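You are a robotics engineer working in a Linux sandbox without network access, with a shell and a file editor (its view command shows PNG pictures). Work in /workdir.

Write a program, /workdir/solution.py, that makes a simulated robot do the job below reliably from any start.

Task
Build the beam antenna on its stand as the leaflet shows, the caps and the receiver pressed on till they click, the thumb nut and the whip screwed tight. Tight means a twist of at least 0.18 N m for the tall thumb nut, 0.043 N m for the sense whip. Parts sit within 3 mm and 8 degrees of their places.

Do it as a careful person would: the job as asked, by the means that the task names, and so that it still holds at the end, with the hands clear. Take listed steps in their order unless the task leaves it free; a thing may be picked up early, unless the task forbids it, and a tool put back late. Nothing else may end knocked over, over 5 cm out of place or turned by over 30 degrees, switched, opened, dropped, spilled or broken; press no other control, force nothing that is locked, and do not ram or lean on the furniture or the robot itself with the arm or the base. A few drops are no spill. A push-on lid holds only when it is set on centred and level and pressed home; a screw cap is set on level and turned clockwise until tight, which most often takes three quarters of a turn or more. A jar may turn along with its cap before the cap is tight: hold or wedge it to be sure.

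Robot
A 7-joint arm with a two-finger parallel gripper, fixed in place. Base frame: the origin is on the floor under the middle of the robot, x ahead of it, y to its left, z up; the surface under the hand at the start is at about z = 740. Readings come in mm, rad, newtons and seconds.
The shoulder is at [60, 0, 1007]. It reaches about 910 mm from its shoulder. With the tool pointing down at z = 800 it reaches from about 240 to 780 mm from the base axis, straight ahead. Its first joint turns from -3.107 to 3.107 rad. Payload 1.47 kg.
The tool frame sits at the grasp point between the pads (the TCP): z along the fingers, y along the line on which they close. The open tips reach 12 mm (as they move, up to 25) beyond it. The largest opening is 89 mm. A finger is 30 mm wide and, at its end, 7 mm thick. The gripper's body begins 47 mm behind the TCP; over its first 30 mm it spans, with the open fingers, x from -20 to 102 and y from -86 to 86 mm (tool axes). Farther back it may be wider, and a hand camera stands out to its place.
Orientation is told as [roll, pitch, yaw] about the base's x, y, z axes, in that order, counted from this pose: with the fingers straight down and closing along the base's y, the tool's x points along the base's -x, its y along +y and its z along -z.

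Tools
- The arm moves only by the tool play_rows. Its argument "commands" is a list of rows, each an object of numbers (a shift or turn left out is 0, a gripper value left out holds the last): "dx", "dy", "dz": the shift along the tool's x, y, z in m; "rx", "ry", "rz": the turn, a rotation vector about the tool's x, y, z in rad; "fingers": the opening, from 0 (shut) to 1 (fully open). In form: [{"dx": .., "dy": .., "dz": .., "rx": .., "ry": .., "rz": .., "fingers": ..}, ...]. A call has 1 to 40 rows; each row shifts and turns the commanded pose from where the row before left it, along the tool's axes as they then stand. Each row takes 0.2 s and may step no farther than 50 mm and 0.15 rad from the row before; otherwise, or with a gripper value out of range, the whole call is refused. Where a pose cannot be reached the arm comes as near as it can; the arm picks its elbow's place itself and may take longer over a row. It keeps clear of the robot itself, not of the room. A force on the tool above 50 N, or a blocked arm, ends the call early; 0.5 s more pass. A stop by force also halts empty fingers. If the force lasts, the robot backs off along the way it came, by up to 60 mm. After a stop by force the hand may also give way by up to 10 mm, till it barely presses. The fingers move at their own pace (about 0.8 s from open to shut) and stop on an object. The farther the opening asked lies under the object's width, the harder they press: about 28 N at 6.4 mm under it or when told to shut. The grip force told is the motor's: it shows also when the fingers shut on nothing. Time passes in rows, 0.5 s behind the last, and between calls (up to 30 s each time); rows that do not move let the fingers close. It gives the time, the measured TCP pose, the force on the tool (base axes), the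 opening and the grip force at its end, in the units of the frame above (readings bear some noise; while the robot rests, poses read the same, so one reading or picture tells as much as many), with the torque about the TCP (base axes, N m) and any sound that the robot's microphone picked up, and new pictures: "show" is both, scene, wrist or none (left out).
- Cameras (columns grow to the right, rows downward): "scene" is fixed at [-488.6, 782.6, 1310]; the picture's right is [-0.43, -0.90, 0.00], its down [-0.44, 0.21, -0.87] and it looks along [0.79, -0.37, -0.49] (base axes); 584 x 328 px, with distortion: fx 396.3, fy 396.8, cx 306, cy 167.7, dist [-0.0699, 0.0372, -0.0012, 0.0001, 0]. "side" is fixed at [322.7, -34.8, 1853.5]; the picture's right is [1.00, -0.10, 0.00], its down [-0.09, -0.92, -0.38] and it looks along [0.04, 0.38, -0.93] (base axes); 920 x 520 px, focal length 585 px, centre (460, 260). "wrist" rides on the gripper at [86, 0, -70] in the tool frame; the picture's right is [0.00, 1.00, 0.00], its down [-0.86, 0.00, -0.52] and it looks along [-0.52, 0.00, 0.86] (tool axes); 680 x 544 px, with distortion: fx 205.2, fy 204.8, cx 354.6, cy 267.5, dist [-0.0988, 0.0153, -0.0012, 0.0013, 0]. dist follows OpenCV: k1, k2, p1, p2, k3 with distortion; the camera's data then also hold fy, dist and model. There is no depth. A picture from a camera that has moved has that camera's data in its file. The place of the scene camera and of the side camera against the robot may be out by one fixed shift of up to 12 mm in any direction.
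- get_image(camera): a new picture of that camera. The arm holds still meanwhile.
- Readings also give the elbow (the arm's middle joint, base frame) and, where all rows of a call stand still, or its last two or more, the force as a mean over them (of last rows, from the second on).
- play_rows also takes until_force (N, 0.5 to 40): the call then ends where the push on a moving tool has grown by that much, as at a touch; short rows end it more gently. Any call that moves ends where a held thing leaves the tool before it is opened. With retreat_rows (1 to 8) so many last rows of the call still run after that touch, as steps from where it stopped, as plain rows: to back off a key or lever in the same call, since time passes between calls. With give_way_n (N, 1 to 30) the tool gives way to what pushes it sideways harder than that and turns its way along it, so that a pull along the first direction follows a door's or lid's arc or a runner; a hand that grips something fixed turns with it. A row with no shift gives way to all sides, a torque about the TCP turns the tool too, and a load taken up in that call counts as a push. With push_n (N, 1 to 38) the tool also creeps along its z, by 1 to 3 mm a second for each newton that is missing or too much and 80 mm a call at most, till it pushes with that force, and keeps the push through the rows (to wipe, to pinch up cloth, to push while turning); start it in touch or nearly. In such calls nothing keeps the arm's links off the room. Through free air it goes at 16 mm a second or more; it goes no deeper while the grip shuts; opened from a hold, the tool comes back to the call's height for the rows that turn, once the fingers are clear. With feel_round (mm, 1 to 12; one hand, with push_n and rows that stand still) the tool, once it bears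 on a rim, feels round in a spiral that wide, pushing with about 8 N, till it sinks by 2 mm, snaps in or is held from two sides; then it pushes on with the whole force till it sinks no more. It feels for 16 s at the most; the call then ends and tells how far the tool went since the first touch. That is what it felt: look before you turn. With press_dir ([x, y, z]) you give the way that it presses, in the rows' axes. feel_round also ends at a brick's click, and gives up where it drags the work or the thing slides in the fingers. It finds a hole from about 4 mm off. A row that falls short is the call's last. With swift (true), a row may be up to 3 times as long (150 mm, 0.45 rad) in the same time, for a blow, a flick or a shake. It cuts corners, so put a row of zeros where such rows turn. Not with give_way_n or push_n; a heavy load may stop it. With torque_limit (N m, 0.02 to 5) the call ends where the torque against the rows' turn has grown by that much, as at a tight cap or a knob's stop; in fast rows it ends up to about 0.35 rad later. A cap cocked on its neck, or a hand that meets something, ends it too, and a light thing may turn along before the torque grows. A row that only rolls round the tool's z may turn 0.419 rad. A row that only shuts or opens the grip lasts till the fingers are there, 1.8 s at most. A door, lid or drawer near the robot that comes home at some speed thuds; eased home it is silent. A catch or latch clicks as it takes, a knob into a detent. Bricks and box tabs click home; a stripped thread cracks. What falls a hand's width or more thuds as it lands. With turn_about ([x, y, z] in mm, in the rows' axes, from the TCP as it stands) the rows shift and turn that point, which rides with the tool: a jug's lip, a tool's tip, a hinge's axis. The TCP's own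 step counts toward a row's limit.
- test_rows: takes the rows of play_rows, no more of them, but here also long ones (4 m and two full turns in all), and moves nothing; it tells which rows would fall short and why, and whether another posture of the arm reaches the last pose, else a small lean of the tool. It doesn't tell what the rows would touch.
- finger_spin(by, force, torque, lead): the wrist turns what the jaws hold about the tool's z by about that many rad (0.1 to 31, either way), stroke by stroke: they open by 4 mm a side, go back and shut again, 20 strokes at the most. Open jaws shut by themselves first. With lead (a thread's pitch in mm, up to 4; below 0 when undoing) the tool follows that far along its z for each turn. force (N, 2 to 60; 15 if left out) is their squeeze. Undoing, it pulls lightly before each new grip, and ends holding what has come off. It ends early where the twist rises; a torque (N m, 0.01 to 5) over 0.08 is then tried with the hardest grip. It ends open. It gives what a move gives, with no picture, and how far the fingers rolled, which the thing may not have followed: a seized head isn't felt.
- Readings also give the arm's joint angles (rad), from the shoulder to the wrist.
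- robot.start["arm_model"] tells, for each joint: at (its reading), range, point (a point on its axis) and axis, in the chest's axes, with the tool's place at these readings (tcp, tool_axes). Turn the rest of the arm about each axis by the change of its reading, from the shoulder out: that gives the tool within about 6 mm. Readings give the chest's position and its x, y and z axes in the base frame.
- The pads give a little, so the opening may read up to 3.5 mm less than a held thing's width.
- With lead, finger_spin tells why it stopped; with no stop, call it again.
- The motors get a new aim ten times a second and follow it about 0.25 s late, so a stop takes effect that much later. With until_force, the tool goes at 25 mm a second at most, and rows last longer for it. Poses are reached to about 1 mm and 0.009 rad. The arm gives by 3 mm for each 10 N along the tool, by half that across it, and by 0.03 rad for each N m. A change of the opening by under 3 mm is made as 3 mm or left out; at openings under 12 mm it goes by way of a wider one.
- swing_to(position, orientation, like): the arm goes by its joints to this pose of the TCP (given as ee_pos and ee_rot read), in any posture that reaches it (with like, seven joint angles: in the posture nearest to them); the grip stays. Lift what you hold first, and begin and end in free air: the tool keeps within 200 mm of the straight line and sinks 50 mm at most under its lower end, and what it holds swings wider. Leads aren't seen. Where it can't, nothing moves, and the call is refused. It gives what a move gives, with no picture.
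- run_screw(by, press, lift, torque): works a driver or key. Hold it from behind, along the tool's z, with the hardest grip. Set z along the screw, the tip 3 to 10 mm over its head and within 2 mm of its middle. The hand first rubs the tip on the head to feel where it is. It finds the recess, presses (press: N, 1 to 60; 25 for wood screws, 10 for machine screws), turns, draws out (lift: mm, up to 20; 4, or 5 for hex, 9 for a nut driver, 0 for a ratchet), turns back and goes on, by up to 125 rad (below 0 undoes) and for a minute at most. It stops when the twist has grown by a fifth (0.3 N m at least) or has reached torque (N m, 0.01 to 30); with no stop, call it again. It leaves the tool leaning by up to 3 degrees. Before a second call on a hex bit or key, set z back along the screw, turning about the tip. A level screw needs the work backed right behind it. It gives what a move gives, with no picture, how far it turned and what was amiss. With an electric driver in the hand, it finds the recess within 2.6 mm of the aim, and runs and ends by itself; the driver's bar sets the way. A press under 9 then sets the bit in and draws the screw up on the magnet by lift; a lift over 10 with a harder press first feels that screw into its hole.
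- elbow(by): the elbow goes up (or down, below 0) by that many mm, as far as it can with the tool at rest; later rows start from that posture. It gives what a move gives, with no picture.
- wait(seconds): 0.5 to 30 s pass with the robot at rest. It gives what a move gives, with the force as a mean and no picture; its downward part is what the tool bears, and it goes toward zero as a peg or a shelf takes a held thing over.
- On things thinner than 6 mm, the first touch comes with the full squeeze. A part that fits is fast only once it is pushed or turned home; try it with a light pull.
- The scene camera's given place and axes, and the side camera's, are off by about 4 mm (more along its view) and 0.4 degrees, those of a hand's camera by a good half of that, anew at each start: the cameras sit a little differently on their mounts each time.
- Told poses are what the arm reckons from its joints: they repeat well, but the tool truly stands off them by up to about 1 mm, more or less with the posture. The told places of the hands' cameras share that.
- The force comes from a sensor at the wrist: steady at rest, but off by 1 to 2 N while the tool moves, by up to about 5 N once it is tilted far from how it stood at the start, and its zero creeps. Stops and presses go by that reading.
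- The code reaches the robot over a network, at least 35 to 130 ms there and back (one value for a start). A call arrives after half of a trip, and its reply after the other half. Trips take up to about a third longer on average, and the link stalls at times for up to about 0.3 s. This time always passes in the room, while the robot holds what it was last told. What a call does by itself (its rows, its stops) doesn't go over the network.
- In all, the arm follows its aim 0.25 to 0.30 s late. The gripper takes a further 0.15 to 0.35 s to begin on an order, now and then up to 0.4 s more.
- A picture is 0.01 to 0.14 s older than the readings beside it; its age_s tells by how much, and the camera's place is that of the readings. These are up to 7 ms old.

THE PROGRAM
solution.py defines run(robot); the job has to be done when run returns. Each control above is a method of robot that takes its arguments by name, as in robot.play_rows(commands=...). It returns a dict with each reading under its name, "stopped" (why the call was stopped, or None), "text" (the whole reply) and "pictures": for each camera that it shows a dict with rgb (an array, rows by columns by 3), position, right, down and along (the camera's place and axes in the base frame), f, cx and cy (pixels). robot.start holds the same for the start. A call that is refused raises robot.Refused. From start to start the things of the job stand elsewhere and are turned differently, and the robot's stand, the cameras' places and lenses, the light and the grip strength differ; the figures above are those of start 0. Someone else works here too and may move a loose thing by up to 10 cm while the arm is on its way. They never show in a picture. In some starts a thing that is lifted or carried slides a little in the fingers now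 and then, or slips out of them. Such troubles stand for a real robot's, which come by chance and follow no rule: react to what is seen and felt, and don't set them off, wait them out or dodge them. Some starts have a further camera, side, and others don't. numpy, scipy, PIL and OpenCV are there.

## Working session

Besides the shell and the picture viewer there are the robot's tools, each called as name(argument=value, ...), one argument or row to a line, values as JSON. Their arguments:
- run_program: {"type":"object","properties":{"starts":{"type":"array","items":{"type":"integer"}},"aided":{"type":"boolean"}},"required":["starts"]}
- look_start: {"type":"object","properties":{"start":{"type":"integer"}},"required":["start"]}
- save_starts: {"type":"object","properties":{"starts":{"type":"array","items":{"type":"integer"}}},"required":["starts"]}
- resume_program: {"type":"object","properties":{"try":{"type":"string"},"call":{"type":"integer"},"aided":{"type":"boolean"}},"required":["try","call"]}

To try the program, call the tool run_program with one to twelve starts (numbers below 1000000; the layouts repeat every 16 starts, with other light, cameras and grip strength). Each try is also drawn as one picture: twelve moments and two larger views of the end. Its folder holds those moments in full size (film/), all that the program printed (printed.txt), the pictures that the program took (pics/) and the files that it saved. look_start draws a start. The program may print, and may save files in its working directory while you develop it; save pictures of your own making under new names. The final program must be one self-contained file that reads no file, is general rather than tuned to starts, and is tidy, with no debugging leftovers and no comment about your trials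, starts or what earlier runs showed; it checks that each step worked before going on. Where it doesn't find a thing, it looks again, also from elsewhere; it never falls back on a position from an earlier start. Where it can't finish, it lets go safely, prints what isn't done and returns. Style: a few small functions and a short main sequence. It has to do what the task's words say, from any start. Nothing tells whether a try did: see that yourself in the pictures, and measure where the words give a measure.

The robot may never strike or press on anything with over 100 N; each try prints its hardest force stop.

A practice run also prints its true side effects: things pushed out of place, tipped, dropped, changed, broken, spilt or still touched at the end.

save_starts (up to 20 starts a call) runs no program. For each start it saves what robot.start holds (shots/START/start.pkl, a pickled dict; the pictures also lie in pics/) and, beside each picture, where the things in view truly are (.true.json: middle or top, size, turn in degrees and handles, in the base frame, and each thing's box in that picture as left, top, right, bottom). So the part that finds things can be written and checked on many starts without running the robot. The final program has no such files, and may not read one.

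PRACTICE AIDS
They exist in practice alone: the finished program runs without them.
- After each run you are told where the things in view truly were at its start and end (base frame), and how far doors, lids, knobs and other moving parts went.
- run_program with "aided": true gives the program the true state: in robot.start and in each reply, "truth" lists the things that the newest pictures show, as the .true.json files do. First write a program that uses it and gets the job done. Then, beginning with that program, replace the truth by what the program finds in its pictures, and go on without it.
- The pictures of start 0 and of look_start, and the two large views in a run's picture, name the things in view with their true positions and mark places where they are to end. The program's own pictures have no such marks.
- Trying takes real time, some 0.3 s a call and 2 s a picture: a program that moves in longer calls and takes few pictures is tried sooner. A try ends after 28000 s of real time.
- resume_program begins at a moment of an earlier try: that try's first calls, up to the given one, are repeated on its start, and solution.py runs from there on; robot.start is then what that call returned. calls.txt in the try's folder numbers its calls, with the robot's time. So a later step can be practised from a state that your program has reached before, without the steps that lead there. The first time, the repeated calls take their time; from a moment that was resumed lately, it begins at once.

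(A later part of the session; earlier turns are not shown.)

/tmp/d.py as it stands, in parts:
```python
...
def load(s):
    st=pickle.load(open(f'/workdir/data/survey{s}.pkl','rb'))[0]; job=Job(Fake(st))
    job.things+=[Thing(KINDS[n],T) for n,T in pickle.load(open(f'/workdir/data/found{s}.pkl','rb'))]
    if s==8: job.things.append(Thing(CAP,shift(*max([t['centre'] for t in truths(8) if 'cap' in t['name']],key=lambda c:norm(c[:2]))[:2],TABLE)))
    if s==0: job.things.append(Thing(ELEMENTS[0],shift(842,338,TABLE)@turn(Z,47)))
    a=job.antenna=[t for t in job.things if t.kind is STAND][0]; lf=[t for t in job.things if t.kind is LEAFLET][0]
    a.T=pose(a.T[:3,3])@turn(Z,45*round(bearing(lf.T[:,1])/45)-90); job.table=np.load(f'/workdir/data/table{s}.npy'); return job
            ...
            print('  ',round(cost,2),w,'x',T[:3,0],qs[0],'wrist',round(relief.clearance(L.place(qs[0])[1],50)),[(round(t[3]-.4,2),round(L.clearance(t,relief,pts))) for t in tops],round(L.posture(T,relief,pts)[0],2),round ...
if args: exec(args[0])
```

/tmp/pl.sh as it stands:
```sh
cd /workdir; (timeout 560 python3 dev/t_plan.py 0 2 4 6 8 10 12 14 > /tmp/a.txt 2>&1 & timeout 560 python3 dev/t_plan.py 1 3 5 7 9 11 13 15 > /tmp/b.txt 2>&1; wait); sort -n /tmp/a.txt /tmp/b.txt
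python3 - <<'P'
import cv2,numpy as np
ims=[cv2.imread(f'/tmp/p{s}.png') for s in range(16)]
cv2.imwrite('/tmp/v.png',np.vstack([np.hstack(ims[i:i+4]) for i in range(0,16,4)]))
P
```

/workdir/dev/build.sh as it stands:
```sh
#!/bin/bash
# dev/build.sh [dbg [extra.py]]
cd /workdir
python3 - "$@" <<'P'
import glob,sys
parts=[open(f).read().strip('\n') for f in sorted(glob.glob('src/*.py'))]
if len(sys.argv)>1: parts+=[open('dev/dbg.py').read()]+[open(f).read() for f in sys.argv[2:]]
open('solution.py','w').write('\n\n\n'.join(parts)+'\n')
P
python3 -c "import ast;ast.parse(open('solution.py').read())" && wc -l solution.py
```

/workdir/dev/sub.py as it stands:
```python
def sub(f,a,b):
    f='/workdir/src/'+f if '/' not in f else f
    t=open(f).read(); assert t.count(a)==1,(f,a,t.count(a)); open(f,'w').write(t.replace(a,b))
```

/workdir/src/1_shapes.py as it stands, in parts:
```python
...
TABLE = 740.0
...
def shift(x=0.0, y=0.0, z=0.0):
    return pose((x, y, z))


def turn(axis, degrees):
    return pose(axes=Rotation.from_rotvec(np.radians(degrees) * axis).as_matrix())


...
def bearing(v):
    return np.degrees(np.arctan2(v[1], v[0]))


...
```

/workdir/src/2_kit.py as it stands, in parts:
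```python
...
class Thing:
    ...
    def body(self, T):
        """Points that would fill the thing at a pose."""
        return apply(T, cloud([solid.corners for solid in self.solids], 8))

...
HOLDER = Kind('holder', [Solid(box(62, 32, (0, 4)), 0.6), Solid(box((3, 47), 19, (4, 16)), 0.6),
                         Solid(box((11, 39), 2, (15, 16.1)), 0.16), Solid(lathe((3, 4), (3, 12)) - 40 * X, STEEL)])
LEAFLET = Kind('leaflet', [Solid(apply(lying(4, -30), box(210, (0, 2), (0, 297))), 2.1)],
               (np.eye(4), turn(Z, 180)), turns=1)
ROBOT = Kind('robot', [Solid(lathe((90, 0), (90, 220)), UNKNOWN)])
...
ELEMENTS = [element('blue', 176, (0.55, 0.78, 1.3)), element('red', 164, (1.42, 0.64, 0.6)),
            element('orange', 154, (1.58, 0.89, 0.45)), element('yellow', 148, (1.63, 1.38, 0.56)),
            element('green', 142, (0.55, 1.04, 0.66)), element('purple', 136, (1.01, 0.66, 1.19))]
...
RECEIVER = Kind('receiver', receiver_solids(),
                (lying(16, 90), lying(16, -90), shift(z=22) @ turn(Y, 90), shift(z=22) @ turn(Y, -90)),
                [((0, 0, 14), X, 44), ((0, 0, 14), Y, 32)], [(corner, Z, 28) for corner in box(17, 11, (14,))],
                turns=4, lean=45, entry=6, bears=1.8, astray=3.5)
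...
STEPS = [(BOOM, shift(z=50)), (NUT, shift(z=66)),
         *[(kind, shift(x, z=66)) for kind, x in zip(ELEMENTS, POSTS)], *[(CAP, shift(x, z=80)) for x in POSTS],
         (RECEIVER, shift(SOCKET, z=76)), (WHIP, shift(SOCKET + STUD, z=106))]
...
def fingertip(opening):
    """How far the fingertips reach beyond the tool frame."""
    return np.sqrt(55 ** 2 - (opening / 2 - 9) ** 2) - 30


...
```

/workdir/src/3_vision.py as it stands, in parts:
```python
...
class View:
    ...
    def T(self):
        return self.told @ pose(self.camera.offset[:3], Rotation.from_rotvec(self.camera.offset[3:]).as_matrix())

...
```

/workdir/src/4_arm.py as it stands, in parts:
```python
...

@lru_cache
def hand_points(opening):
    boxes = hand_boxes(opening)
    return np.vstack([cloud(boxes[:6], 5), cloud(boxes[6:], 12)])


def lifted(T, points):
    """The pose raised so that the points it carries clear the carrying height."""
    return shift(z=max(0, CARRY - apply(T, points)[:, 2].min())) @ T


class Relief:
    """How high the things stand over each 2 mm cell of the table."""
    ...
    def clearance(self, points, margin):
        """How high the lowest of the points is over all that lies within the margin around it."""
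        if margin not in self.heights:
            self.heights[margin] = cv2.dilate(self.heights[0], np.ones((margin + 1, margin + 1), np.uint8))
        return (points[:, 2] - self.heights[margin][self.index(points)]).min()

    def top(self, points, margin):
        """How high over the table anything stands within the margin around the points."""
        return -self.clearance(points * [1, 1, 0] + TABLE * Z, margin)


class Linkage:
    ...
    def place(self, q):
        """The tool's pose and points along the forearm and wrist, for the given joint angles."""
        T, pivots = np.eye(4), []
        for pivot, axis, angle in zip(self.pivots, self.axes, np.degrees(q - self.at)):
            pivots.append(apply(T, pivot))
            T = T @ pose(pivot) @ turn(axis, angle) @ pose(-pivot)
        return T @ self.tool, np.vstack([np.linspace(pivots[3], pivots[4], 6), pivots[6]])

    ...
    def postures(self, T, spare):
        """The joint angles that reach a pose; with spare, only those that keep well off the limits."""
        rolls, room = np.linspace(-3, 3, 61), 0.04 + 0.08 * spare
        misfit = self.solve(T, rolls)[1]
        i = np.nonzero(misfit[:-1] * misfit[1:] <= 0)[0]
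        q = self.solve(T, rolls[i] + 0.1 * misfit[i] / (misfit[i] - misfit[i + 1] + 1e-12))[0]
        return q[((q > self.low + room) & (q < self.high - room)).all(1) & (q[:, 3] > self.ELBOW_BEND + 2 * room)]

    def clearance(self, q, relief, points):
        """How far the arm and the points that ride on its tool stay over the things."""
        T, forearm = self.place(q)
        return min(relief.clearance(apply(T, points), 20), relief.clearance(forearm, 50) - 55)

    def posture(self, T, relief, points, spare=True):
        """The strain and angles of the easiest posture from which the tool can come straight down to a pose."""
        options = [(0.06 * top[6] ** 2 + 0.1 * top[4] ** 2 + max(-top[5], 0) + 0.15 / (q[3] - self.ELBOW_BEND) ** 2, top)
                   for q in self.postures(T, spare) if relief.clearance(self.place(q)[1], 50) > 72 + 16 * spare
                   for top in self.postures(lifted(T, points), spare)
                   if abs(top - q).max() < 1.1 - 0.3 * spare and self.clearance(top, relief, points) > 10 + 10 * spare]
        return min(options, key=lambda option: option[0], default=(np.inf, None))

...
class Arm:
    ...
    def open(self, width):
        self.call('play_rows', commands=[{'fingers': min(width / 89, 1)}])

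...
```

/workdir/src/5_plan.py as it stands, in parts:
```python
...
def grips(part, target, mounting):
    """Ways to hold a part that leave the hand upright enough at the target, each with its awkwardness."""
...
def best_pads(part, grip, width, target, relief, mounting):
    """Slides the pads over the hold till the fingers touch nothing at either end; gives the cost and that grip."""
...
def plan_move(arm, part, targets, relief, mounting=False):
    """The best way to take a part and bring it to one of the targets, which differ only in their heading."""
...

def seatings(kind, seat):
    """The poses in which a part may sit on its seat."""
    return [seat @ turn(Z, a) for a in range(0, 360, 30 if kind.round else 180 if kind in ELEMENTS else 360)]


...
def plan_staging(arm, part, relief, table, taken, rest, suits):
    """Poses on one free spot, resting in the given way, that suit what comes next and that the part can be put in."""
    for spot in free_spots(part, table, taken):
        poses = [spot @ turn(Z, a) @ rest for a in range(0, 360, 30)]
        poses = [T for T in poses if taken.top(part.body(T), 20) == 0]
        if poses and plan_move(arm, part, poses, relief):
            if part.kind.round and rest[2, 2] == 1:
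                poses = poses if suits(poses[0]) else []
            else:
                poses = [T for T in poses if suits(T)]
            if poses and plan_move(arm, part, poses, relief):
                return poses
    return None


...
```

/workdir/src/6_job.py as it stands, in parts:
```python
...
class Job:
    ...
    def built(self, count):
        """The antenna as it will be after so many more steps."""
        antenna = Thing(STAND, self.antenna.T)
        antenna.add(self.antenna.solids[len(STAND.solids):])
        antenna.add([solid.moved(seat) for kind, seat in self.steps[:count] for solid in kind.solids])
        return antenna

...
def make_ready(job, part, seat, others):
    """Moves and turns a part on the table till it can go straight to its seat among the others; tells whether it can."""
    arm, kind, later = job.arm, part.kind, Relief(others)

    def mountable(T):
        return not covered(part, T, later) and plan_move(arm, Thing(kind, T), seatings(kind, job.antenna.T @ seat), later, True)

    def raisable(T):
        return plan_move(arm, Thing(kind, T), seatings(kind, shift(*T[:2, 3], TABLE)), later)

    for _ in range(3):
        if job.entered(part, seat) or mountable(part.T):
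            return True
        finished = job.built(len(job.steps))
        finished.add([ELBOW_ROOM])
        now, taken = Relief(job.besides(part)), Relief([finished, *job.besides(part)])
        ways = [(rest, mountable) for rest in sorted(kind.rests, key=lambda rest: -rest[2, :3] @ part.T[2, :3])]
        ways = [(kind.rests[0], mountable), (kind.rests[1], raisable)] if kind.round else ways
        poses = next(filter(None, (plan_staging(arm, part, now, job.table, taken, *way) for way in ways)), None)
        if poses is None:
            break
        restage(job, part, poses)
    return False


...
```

View /tmp/v.png

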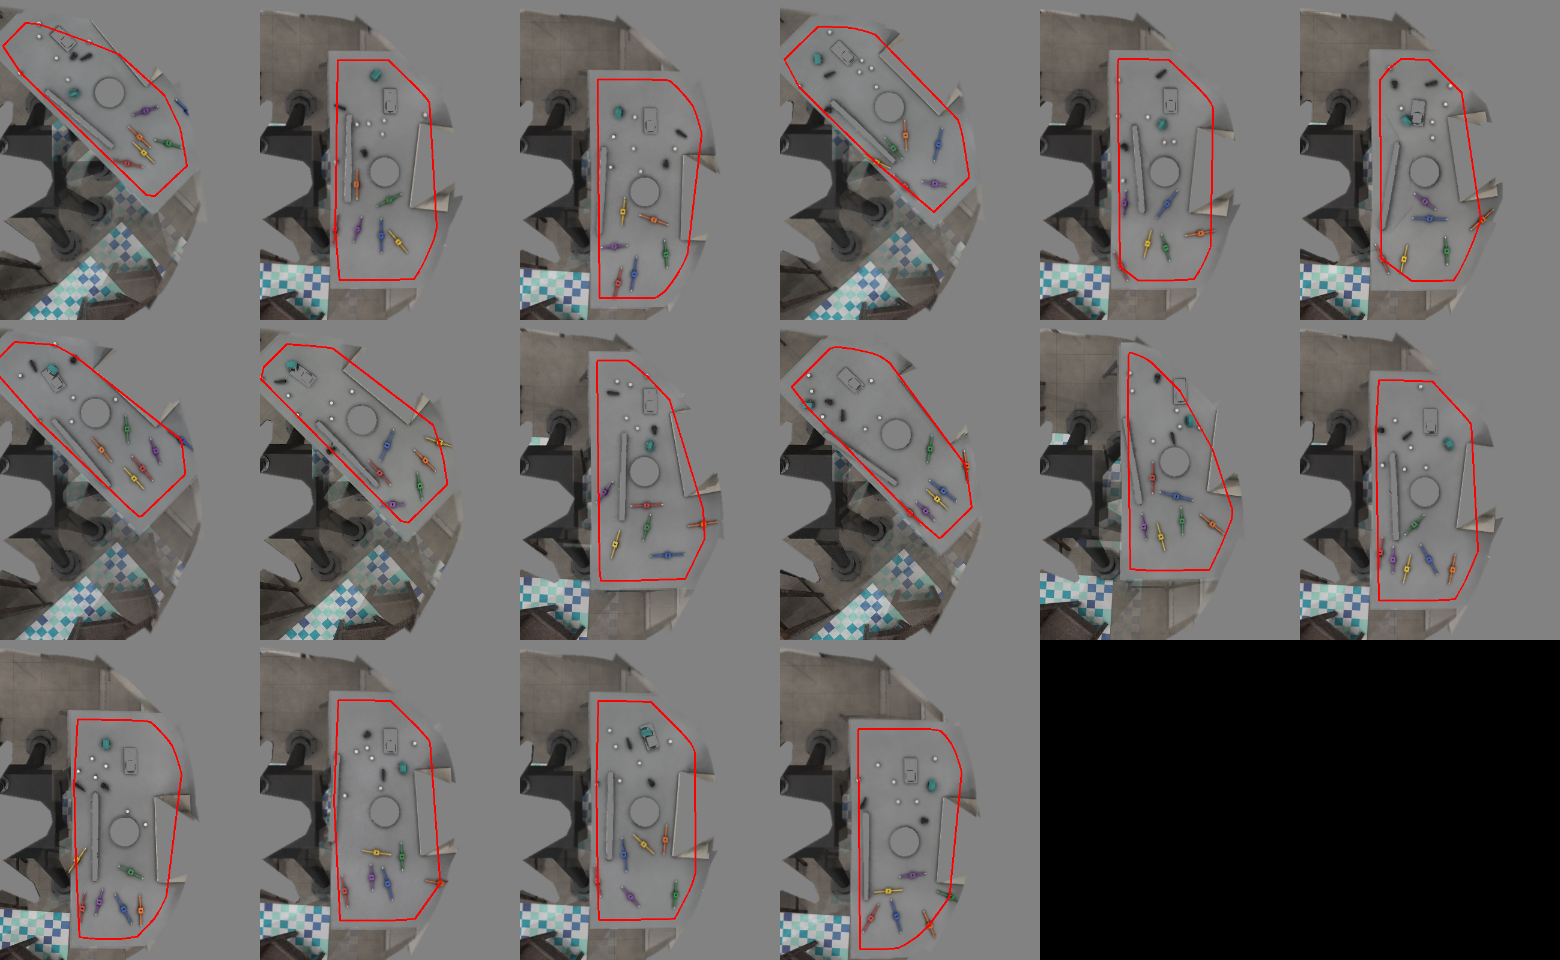

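```bash
cd /workdir; bash /tmp/pl.sh
```

```text
 0 29+11s *thumb[r656 t8/7 s0 d8.0 w25] *thumb[r594 t15/63 s-0 d6.5 w25] *blue[r907 t45/45 s-8 d3.0 w26] *purple[r716 t0/0 s-0 d5.0 w22] *cap[r771 t15/15 s-4 d3.0 w16] *cap[r721 t8/7 s-4 d5.0 w16] *cap[r785 t23/23 s-4 d3.0 w16] *receiver[r504 t30/60 s12 d8.0 w28] *whip[r722 t30/63 s11 d3.0 w10] | receiver[r495 t60/30 s0 d8.0 w32] sq[2]
 1 25+9s *thumb[r445 t38/41 s-4 d5.0 w25] *green[r560 t0/0 s-0 d5.0 w22] *cap[r566 t0/0 s0 d5.0 w16] *cap[r300 t8/7 s4 d5.0 w16] *cap[r795 t15/15 s4 d3.0 w16] *receiver[r710 t0/0 s-0 d8.0 w44] *whip[r483 t38/56 s11 d3.0 w10] | cap[r603 t0/0 s-4 d5.0 w16] receiver[r615 t52/37 s-4 d6.5 w44] sq[2]
 2 21+9s *thumb[r643 t38/40 s-4 d5.0 w25] *orange[r606 t0/0 s0 d5.0 w22] *cap[r510 t0/0 s-0 d5.0 w16] *cap[r497 t0/0 s0 d5.0 w16] *whip[r730 t0/0 s-0 d3.0 w10] *whip[r620 t37/55 s12 d3.0 w10] | receiver[r530 t53/37 s-4 d6.5 w44] sq[2]
 3 21+10s *thumb[r362 t15/63 s8 d8.0 w25] *orange[r572 t0/0 s0 d5.0 w22] *cap[r600 t0/0 s-0 d5.0 w16] *cap[r614 t0/0 s-0 d5.0 w16] *cap[r751 t15/15 s-4 d3.0 w16] *receiver[r608 t0/0 s-0 d8.0 w44] *whip[r529 t30/63 s12 d3.0 w10] | cap[r661 t0/0 s-4 d5.0 w16] receiver[r595 t60/30 s-4 d6.5 w44] sq[3]
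 4 18+8s *thumb[r363 t38/41 s4 d5.0 w25] *blue[r548 t0/0 s-0 d5.0 w22] *cap[r555 t0/0 s-0 d5.0 w16] *cap[r600 t0/0 s-0 d5.0 w16] *receiver[r588 t0/0 s0 d8.0 w44] *whip[r707 t8/8 s-4 d3.0 w10] *whip[r656 t38/55 s12 d3.0 w10] | receiver[r624 t53/37 s-4 d6.5 w44] sq[2]
 5 22+9s *thumb[r587 t23/56 s4 d6.5 w25] *blue[r578 t0/0 s-0 d5.0 w22] *orange[r829 t30/30 s-8 d3.0 w22] *purple[r533 t0/0 s-0 d5.0 w22] *cap[r596 t0/0 s-0 d5.0 w16] *cap[r626 t0/0 s-0 d6.5 w16] *cap[r795 t15/15 s-4 d3.0 w16] *receiver[r537 t0/0 s8 d8.0 w44] *whip[r757 t45/48 s-12 d3.0 w10] | receiver[r639 t53/37 s-4 d6.5 w44] sq[2]
 6 24+12s *thumb[r772 t38/41 s-4 d5.0 w25] *blue[r862 t30/30 s4 d3.0 w26] *green[r640 t0/0 s-0 d5.0 w22] *cap[r575 t0/0 s-0 d5.0 w16] *cap[r795 t23/22 s-4 d3.0 w16] *receiver[r682 t45/45 s0 d8.0 w28] *whip[r696 t45/48 s-12 d3.0 w10] | cap[r469 t0/0 s-4 d5.0 w16] receiver[r652 t60/30 s0 d8.0 w32] sq[4]
 7 28+11s *thumb[r369 t15/63 s-0 d6.5 w25] *blue[r600 t0/0 s-0 d5.0 w22] *yellow[r849 t30/30 s-8 d3.0 w22] *cap[r547 t0/0 s0 d5.0 w16] *cap[r649 t0/0 s-0 d5.0 w16] *cap[r479 t0/0 s0 d5.0 w16] *receiver[r686 t45/45 s0 d8.0 w28] *whip[r594 t45/48 s-11 d3.0 w10] | receiver[r536 t45/45 s-0 d8.0 w32] sq[2]
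 8 18+8s *thumb[r665 t23/55 s4 d6.5 w25] *red[r536 t0/0 s0 d5.0 w22] *orange[r826 t15/15 s-4 d3.0 w22] *cap[r606 t0/0 s0 d6.5 w16] *cap[r916 t45/45 s-11 d5.0 w16] *cap[r819 t23/22 s-4 d3.0 w16] *receiver[r625 t0/0 s0 d8.0 w44] *whip[r637 t30/63 s12 d3.0 w10] | receiver[r635 t60/30 s-4 d6.5 w44] sq[3]
 9 16+9s *thumb[r508 t38/41 s-4 d5.0 w25] *orange[r850 t30/30 s-4 d3.0 w26] *green[r697 t0/0 s0 d5.0 w22] *cap[r571 t0/0 s0 d6.5 w16] *cap[r481 t0/0 s0 d5.0 w16] *receiver[r463 t0/0 s0 d8.0 w44] *whip[r445 t38/56 s11 d3.0 w10] | receiver[r467 t60/30 s-4 d6.5 w44] sq[3]
10 38+26s *thumb[r765 t15/15 s-0 d6.5 w25] *thumb[r495 t38/40 s4 d5.0 w25] *blue[r584 t0/0 s-0 d5.0 w22] *orange[r772 t8/7 s-4 d5.0 w22] *cap[r703 t0/0 s0 d6.5 w16] *cap[r552 t0/0 s-0 d5.0 w16] *cap[r787 t8/7 s-4 d5.0 w16] *whip[r653 t0/0 s0 d3.0 w10] *whip[r658 t45/48 s-11 d3.0 w10] | FAIL receiver[635. 397.] sq[3]
11 17+9s *thumb[r448 t38/41 s-4 d5.0 w25] *green[r490 t0/0 s0 d5.0 w22] *cap[r555 t0/0 s-0 d5.0 w16] *cap[r451 t0/0 s0 d5.0 w16] *cap[r757 t8/8 s-4 d5.0 w16] *receiver[r715 t0/0 s0 d8.0 w44] *whip[r513 t30/63 s12 d3.0 w10] | receiver[r674 t52/38 s-8 d8.0 w44] sq[2]
12 19+9s *thumb[r468 t30/48 s4 d5.0 w25] *orange[r759 t8/7 s-0 d3.0 w22] *green[r615 t0/0 s0 d5.0 w22] *cap[r542 t0/0 s0 d5.0 w16] *cap[r631 t0/0 s-0 d5.0 w16] *whip[r325 t45/48 s-11 d3.0 w10] | receiver[r567 t45/45 s-4 d6.5 w44] sq[3]
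13 14+9s *thumb[r591 t23/55 s4 d6.5 w25] *orange[r865 t30/30 s-8 d3.0 w22] *yellow[r511 t0/0 s0 d6.5 w22] *cap[r528 t0/0 s0 d6.5 w16] *cap[r775 t8/8 s-4 d5.0 w16] *receiver[r679 t8/7 s-0 d8.0 w44] *whip[r574 t30/63 s11 d3.0 w10] | cap[r382 t0/0 s4 d6.5 w16] receiver[r579 t53/37 s-4 d6.5 w44] sq[2]
14 18+9s *thumb[r585 t38/41 s-4 d5.0 w25] *yellow[r538 t0/0 s-0 d5.0 w22] *green[r781 t15/15 s-4 d3.0 w22] *cap[r578 t0/0 s0 d5.0 w16] *cap[r765 t8/7 s-4 d5.0 w16] *receiver[r696 t0/0 s0 d8.0 w44] *whip[r580 t38/55 s12 d3.0 w10] | receiver[r502 t53/37 s-4 d6.5 w44] sq[2]
15 19+8s *thumb[r640 t45/33 s-8 d6.5 w25] *orange[r833 t23/22 s8 d3.0 w22] *green[r844 t30/30 s-11 d3.0 w6] *purple[r626 t0/0 s0 d5.0 w22] *cap[r500 t0/0 s-0 d5.0 w16] *cap[r591 t0/0 s-0 d5.0 w16] *receiver[r667 t0/0 s0 d8.0 w44] *whip[r309 t38/55 s12 d3.0 w10] | receiver[r627 t45/45 s-4 d6.5 w44] sq[3]
```

```bash
cd /workdir; cat > /tmp/d3.py <<'P'
exec(open('/tmp/d.py').read().replace('if args: exec(args[0])',''))
job=load(10); part=[t for t in job.things if t.kind is RECEIVER][0]; a=job.built(14); seat=a.T@STEPS[14][1]; print(seat[:3,3],bearing(seat[:,0]))
relief=Relief([a]+[t for t in job.things if t.kind in (LEAFLET,HOLDER,ROBOT)]); L=job.arm.linkage
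for rest in RECEIVER.rests:
    p=Thing(RECEIVER,shift(500,-200,TABLE)@rest); print('rest',rest[2,:3])
    for cost,grip,w in sorted(grips(p,seat,True),key=lambda g:g[0]):
        g=grip@shift(z=5-fingertip(w)); T=seat@g; pts=hand_points(w+14); qs=L.postures(T,0)
        print('  ',round(cost,2),w,'z',T[:3,2],'x',T[:3,0],[(round(q[3]-.4,2),round(relief.clearance(L.place(q)[1],50))) for q in qs],[(round(t[3]-.4,2),round(L.clearance(t,relief,pts))) for t in L.postures(lifted(T,pts),0)],round(L.posture(T,relief,pts)[0],2),round(best_pads(p,grip,w,seat,relief,True)[0],2))
P
python3 /tmp/d3.py | sed 's/np.float64//g'
```

```text
[574.26 394.48 816.49] -89.99999999999999
rest [0. 1. 0.]
   2.0 44 z [-0.71 -0.   -0.71] x [ 0.71  0.   -0.71] [] [] inf 0.22
   2.0 44 z [-0.71 -0.   -0.71] x [-0.71 -0.    0.71] [] [] inf inf
   2.06 44 z [-0.61 -0.   -0.79] x [ 0.79  0.   -0.61] [] [] inf 0.22
   2.06 44 z [-0.61 -0.   -0.79] x [-0.79 -0.    0.61] [] [] inf inf
   2.22 44 z [-0.5  -0.   -0.87] x [ 0.87  0.   -0.5 ] [] [] inf 0.22
   2.22 44 z [-0.5  -0.   -0.87] x [-0.87 -0.    0.5 ] [] [] inf inf
   2.5 44 z [-0.38 -0.   -0.92] x [ 0.92  0.   -0.38] [] [] inf 0.22
   2.5 44 z [-0.38 -0.   -0.92] x [-0.92 -0.    0.38] [] [] inf inf
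   2.89 44 z [-0.26 -0.   -0.97] x [ 0.97  0.   -0.26] [((0.38), 158)] [((0.17), 40)] inf 0.16
   2.89 44 z [-0.26 -0.   -0.97] x [-0.97 -0.    0.26] [((0.38), 158)] [((0.17), 40)] inf inf
rest [ 0. -1.  0.]
   2.0 44 z [ 0.71  0.   -0.71] x [0.71 0.   0.71] [((1.04), 210), ((1.51), 209)] [((0.96), 40), ((1.52), 39)] 0.4 inf
   2.0 44 z [ 0.71  0.   -0.71] x [-0.71 -0.   -0.71] [((1.51), 209), ((1.04), 210)] [((1.52), 53), ((0.94), 53)] 0.33 0.22
   2.06 44 z [ 0.61  0.   -0.79] x [0.79 0.   0.61] [((0.83), 224), ((1.48), 224)] [((0.74), 40), ((1.49), 39)] 0.29 inf
   2.06 44 z [ 0.61  0.   -0.79] x [-0.79 -0.   -0.61] [((1.48), 224), ((0.83), 224)] [((1.49), 39), ((0.74), 40)] 0.32 0.22
   2.22 44 z [ 0.5   0.   -0.87] x [0.87 0.   0.5 ] [((0.57), 236), ((1.44), 236)] [((0.44), 40), ((1.43), 39)] 0.2 inf
   2.22 44 z [ 0.5   0.   -0.87] x [-0.87 -0.   -0.5 ] [((1.44), 236), ((0.57), 236)] [((1.43), 39), ((0.44), 40)] 0.34 0.22
   2.5 44 z [ 0.38  0.   -0.92] x [0.92 0.   0.38] [((1.37), 245)] [((1.33), 39)] 0.16 inf
   2.5 44 z [ 0.38  0.   -0.92] x [-0.92 -0.   -0.38] [((1.37), 245)] [((1.33), 39)] 0.37 inf
   2.89 44 z [ 0.26  0.   -0.97] x [0.97 0.   0.26] [((1.26), 158)] [((1.21), 40)] 0.14 inf
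   2.89 44 z [ 0.26  0.   -0.97] x [-0.97 -0.   -0.26] [((1.26), 158)] [((1.21), 40)] 0.42 inf
rest [-1.  0.  0.]
   2.0 32 z [ 0.   -0.71 -0.71] x [-0.    0.71 -0.71] [] [] inf 0.0
   2.0 32 z [ 0.   -0.71 -0.71] x [ 0.   -0.71  0.71] [] [] inf inf
   2.06 32 z [ 0.   -0.61 -0.79] x [-0.    0.79 -0.61] [] [] inf 0.0
   2.06 32 z [ 0.   -0.61 -0.79] x [ 0.   -0.79  0.61] [] [] inf inf
   2.22 32 z [ 0.   -0.5  -0.87] x [-0.    0.87 -0.5 ] [] [] inf 0.0
   2.22 32 z [ 0.   -0.5  -0.87] x [ 0.   -0.87  0.5 ] [] [] inf inf
   2.5 32 z [ 0.   -0.38 -0.92] x [-0.    0.92 -0.38] [((0.11), 170)] [] inf 0.0
   2.5 32 z [ 0.   -0.38 -0.92] x [ 0.   -0.92  0.38] [((0.11), 170)] [] inf inf
   2.89 32 z [ 0.   -0.26 -0.97] x [-0.    0.97 -0.26] [((0.55), 178)] [((0.42), 59)] 0.54 0.0
   2.89 32 z [ 0.   -0.26 -0.97] x [ 0.   -0.97  0.26] [((0.55), 178)] [((0.42), 59)] 0.83 inf
rest [1. 0. 0.]
   2.0 32 z [-0.    0.71 -0.71] x [-0.    0.71  0.71] [((1.39), 115), ((0.58), 115)] [((1.39), 59), ((0.5), 59)] 0.4 inf
   2.0 32 z [-0.    0.71 -0.71] x [ 0.   -0.71 -0.71] [((0.58), 115), ((1.39), 115)] [((0.48), 40), ((1.38), 40)] 0.29 inf
   2.06 32 z [-0.    0.61 -0.79] x [-0.    0.79  0.61] [((1.36), 129), ((0.38), 129)] [((1.35), 59), ((0.2), 59)] 0.32 inf
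   2.06 32 z [-0.    0.61 -0.79] x [ 0.   -0.79 -0.61] [((0.38), 129), ((1.36), 129)] [((0.2), 42), ((1.35), 42)] 0.29 inf
   2.22 32 z [-0.    0.5  -0.87] x [-0.    0.87  0.5 ] [((1.32), 142)] [((1.3), 59)] 0.26 inf
   2.22 32 z [-0.    0.5  -0.87] x [ 0.   -0.87 -0.5 ] [((1.32), 142)] [((1.3), 57)] 0.3 0.0
   2.5 32 z [-0.    0.38 -0.92] x [-0.    0.92  0.38] [((1.27), 151)] [((1.23), 59)] 0.21 inf
   2.5 32 z [-0.    0.38 -0.92] x [ 0.   -0.92 -0.38] [((1.27), 152)] [((1.23), 59)] 0.32 0.0
   2.89 32 z [-0.    0.26 -0.97] x [-0.    0.97  0.26] [((1.18), 159)] [((1.13), 59)] 0.19 inf
   2.89 32 z [-0.    0.26 -0.97] x [ 0.   -0.97 -0.26] [((1.18), 159)] [((1.13), 59)] 0.36 0.0
```

```bash
cd /workdir; python3 - <<'P'
exec(open('dev/sub.py').read())
sub('5_plan.py','''def seatings(kind, seat):
    """The poses in which a part may sit on its seat."""
    return [seat @ turn(Z, a) for a in range(0, 360, 30 if kind.round else 180 if kind in ELEMENTS else 360)]
''','''def headings(place, rest=np.eye(4), step=30):
    return [place @ turn(Z, a) @ rest for a in range(0, 360, step)]


def seatings(kind, seat):
    """The poses in which a part may sit on its seat."""
    return headings(seat, step=30 if kind.round else 180 if kind in ELEMENTS else 360)
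''')
sub('5_plan.py','''        poses = [spot @ turn(Z, a) @ rest for a in range(0, 360, 30)]
        poses = [T for T in poses if taken.top(part.body(T), 20) == 0]
''','''        poses = [T for T in headings(spot, rest) if taken.top(part.body(T), 20) == 0]
''')
sub('6_job.py','''    def raisable(T):
        return plan_move(arm, Thing(kind, T), seatings(kind, shift(*T[:2, 3], TABLE)), later)
''','''    @lru_cache
    def good_poses(x, y):
        return [[T for T in headings(shift(x, y, TABLE), rest) if mountable(T)] for rest in kind.rests]

    def turnable(T):
        return any(poses and plan_move(arm, Thing(kind, T), poses, later) for poses in good_poses(*T[:2, 3]))
''')
sub('6_job.py','''        ways = [(rest, mountable) for rest in sorted(kind.rests, key=lambda rest: -rest[2, :3] @ part.T[2, :3])]
        ways = [(kind.rests[0], mountable), (kind.rests[1], raisable)] if kind.round else ways
''','''        rests = sorted(kind.rests, key=lambda rest: -rest[2, :3] @ part.T[2, :3])
        ways = [(rest, suits) for suits in (mountable, turnable) for rest in rests]
''')
P
(timeout 500 python3 dev/t_plan.py 10 0 > /tmp/a.txt 2>&1 & timeout 500 python3 dev/t_plan.py 2 4 8 > /tmp/b.txt 2>&1; wait); cat /tmp/a.txt /tmp/b.txt; dev/build.sh dbg
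```

```text
10 85+11s *thumb[r765 t15/15 s-0 d6.5 w25] *thumb[r495 t38/40 s4 d5.0 w25] *blue[r584 t0/0 s-0 d5.0 w22] *orange[r772 t8/7 s-4 d5.0 w22] *cap[r703 t0/0 s0 d6.5 w16] *cap[r552 t0/0 s-0 d5.0 w16] *cap[r787 t8/7 s-4 d5.0 w16] *receiver[r749 t8/7 s-0 d8.0 w44] *receiver[r658 t45/45 s-0 d8.0 w28] *whip[r653 t0/0 s0 d3.0 w10] *whip[r468 t45/48 s-11 d3.0 w10] | receiver[r658 t60/30 s0 d8.0 w32] sq[4]
 0 43+11s *thumb[r656 t8/7 s0 d8.0 w25] *thumb[r594 t15/63 s-0 d6.5 w25] *blue[r907 t45/45 s-8 d3.0 w26] *purple[r716 t0/0 s-0 d5.0 w22] *cap[r771 t15/15 s-4 d3.0 w16] *cap[r721 t8/7 s-4 d5.0 w16] *cap[r785 t23/23 s-4 d3.0 w16] *receiver[r504 t30/60 s12 d8.0 w28] *whip[r722 t30/63 s11 d3.0 w10] | receiver[r495 t60/30 s0 d8.0 w32] sq[2]
 2 39+9s *thumb[r643 t38/40 s-4 d5.0 w25] *orange[r606 t0/0 s0 d5.0 w22] *cap[r510 t0/0 s-0 d5.0 w16] *cap[r497 t0/0 s0 d5.0 w16] *whip[r730 t0/0 s-0 d3.0 w10] *whip[r620 t37/55 s12 d3.0 w10] | receiver[r530 t53/37 s-4 d6.5 w44] sq[2]
 4 35+9s *thumb[r363 t38/41 s4 d5.0 w25] *blue[r548 t0/0 s-0 d5.0 w22] *cap[r555 t0/0 s-0 d5.0 w16] *cap[r600 t0/0 s-0 d5.0 w16] *receiver[r588 t0/0 s0 d8.0 w44] *whip[r707 t8/8 s-4 d3.0 w10] *whip[r656 t38/55 s12 d3.0 w10] | receiver[r624 t53/37 s-4 d6.5 w44] sq[2]
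 8 29+9s *thumb[r665 t23/55 s4 d6.5 w25] *red[r536 t0/0 s0 d5.0 w22] *orange[r826 t15/15 s-4 d3.0 w22] *cap[r606 t0/0 s0 d6.5 w16] *cap[r916 t45/45 s-11 d5.0 w16] *cap[r819 t23/22 s-4 d3.0 w16] *receiver[r625 t0/0 s0 d8.0 w44] *whip[r637 t30/63 s12 d3.0 w10] | receiver[r635 t60/30 s-4 d6.5 w44] sq[3]
1343 solution.py
```

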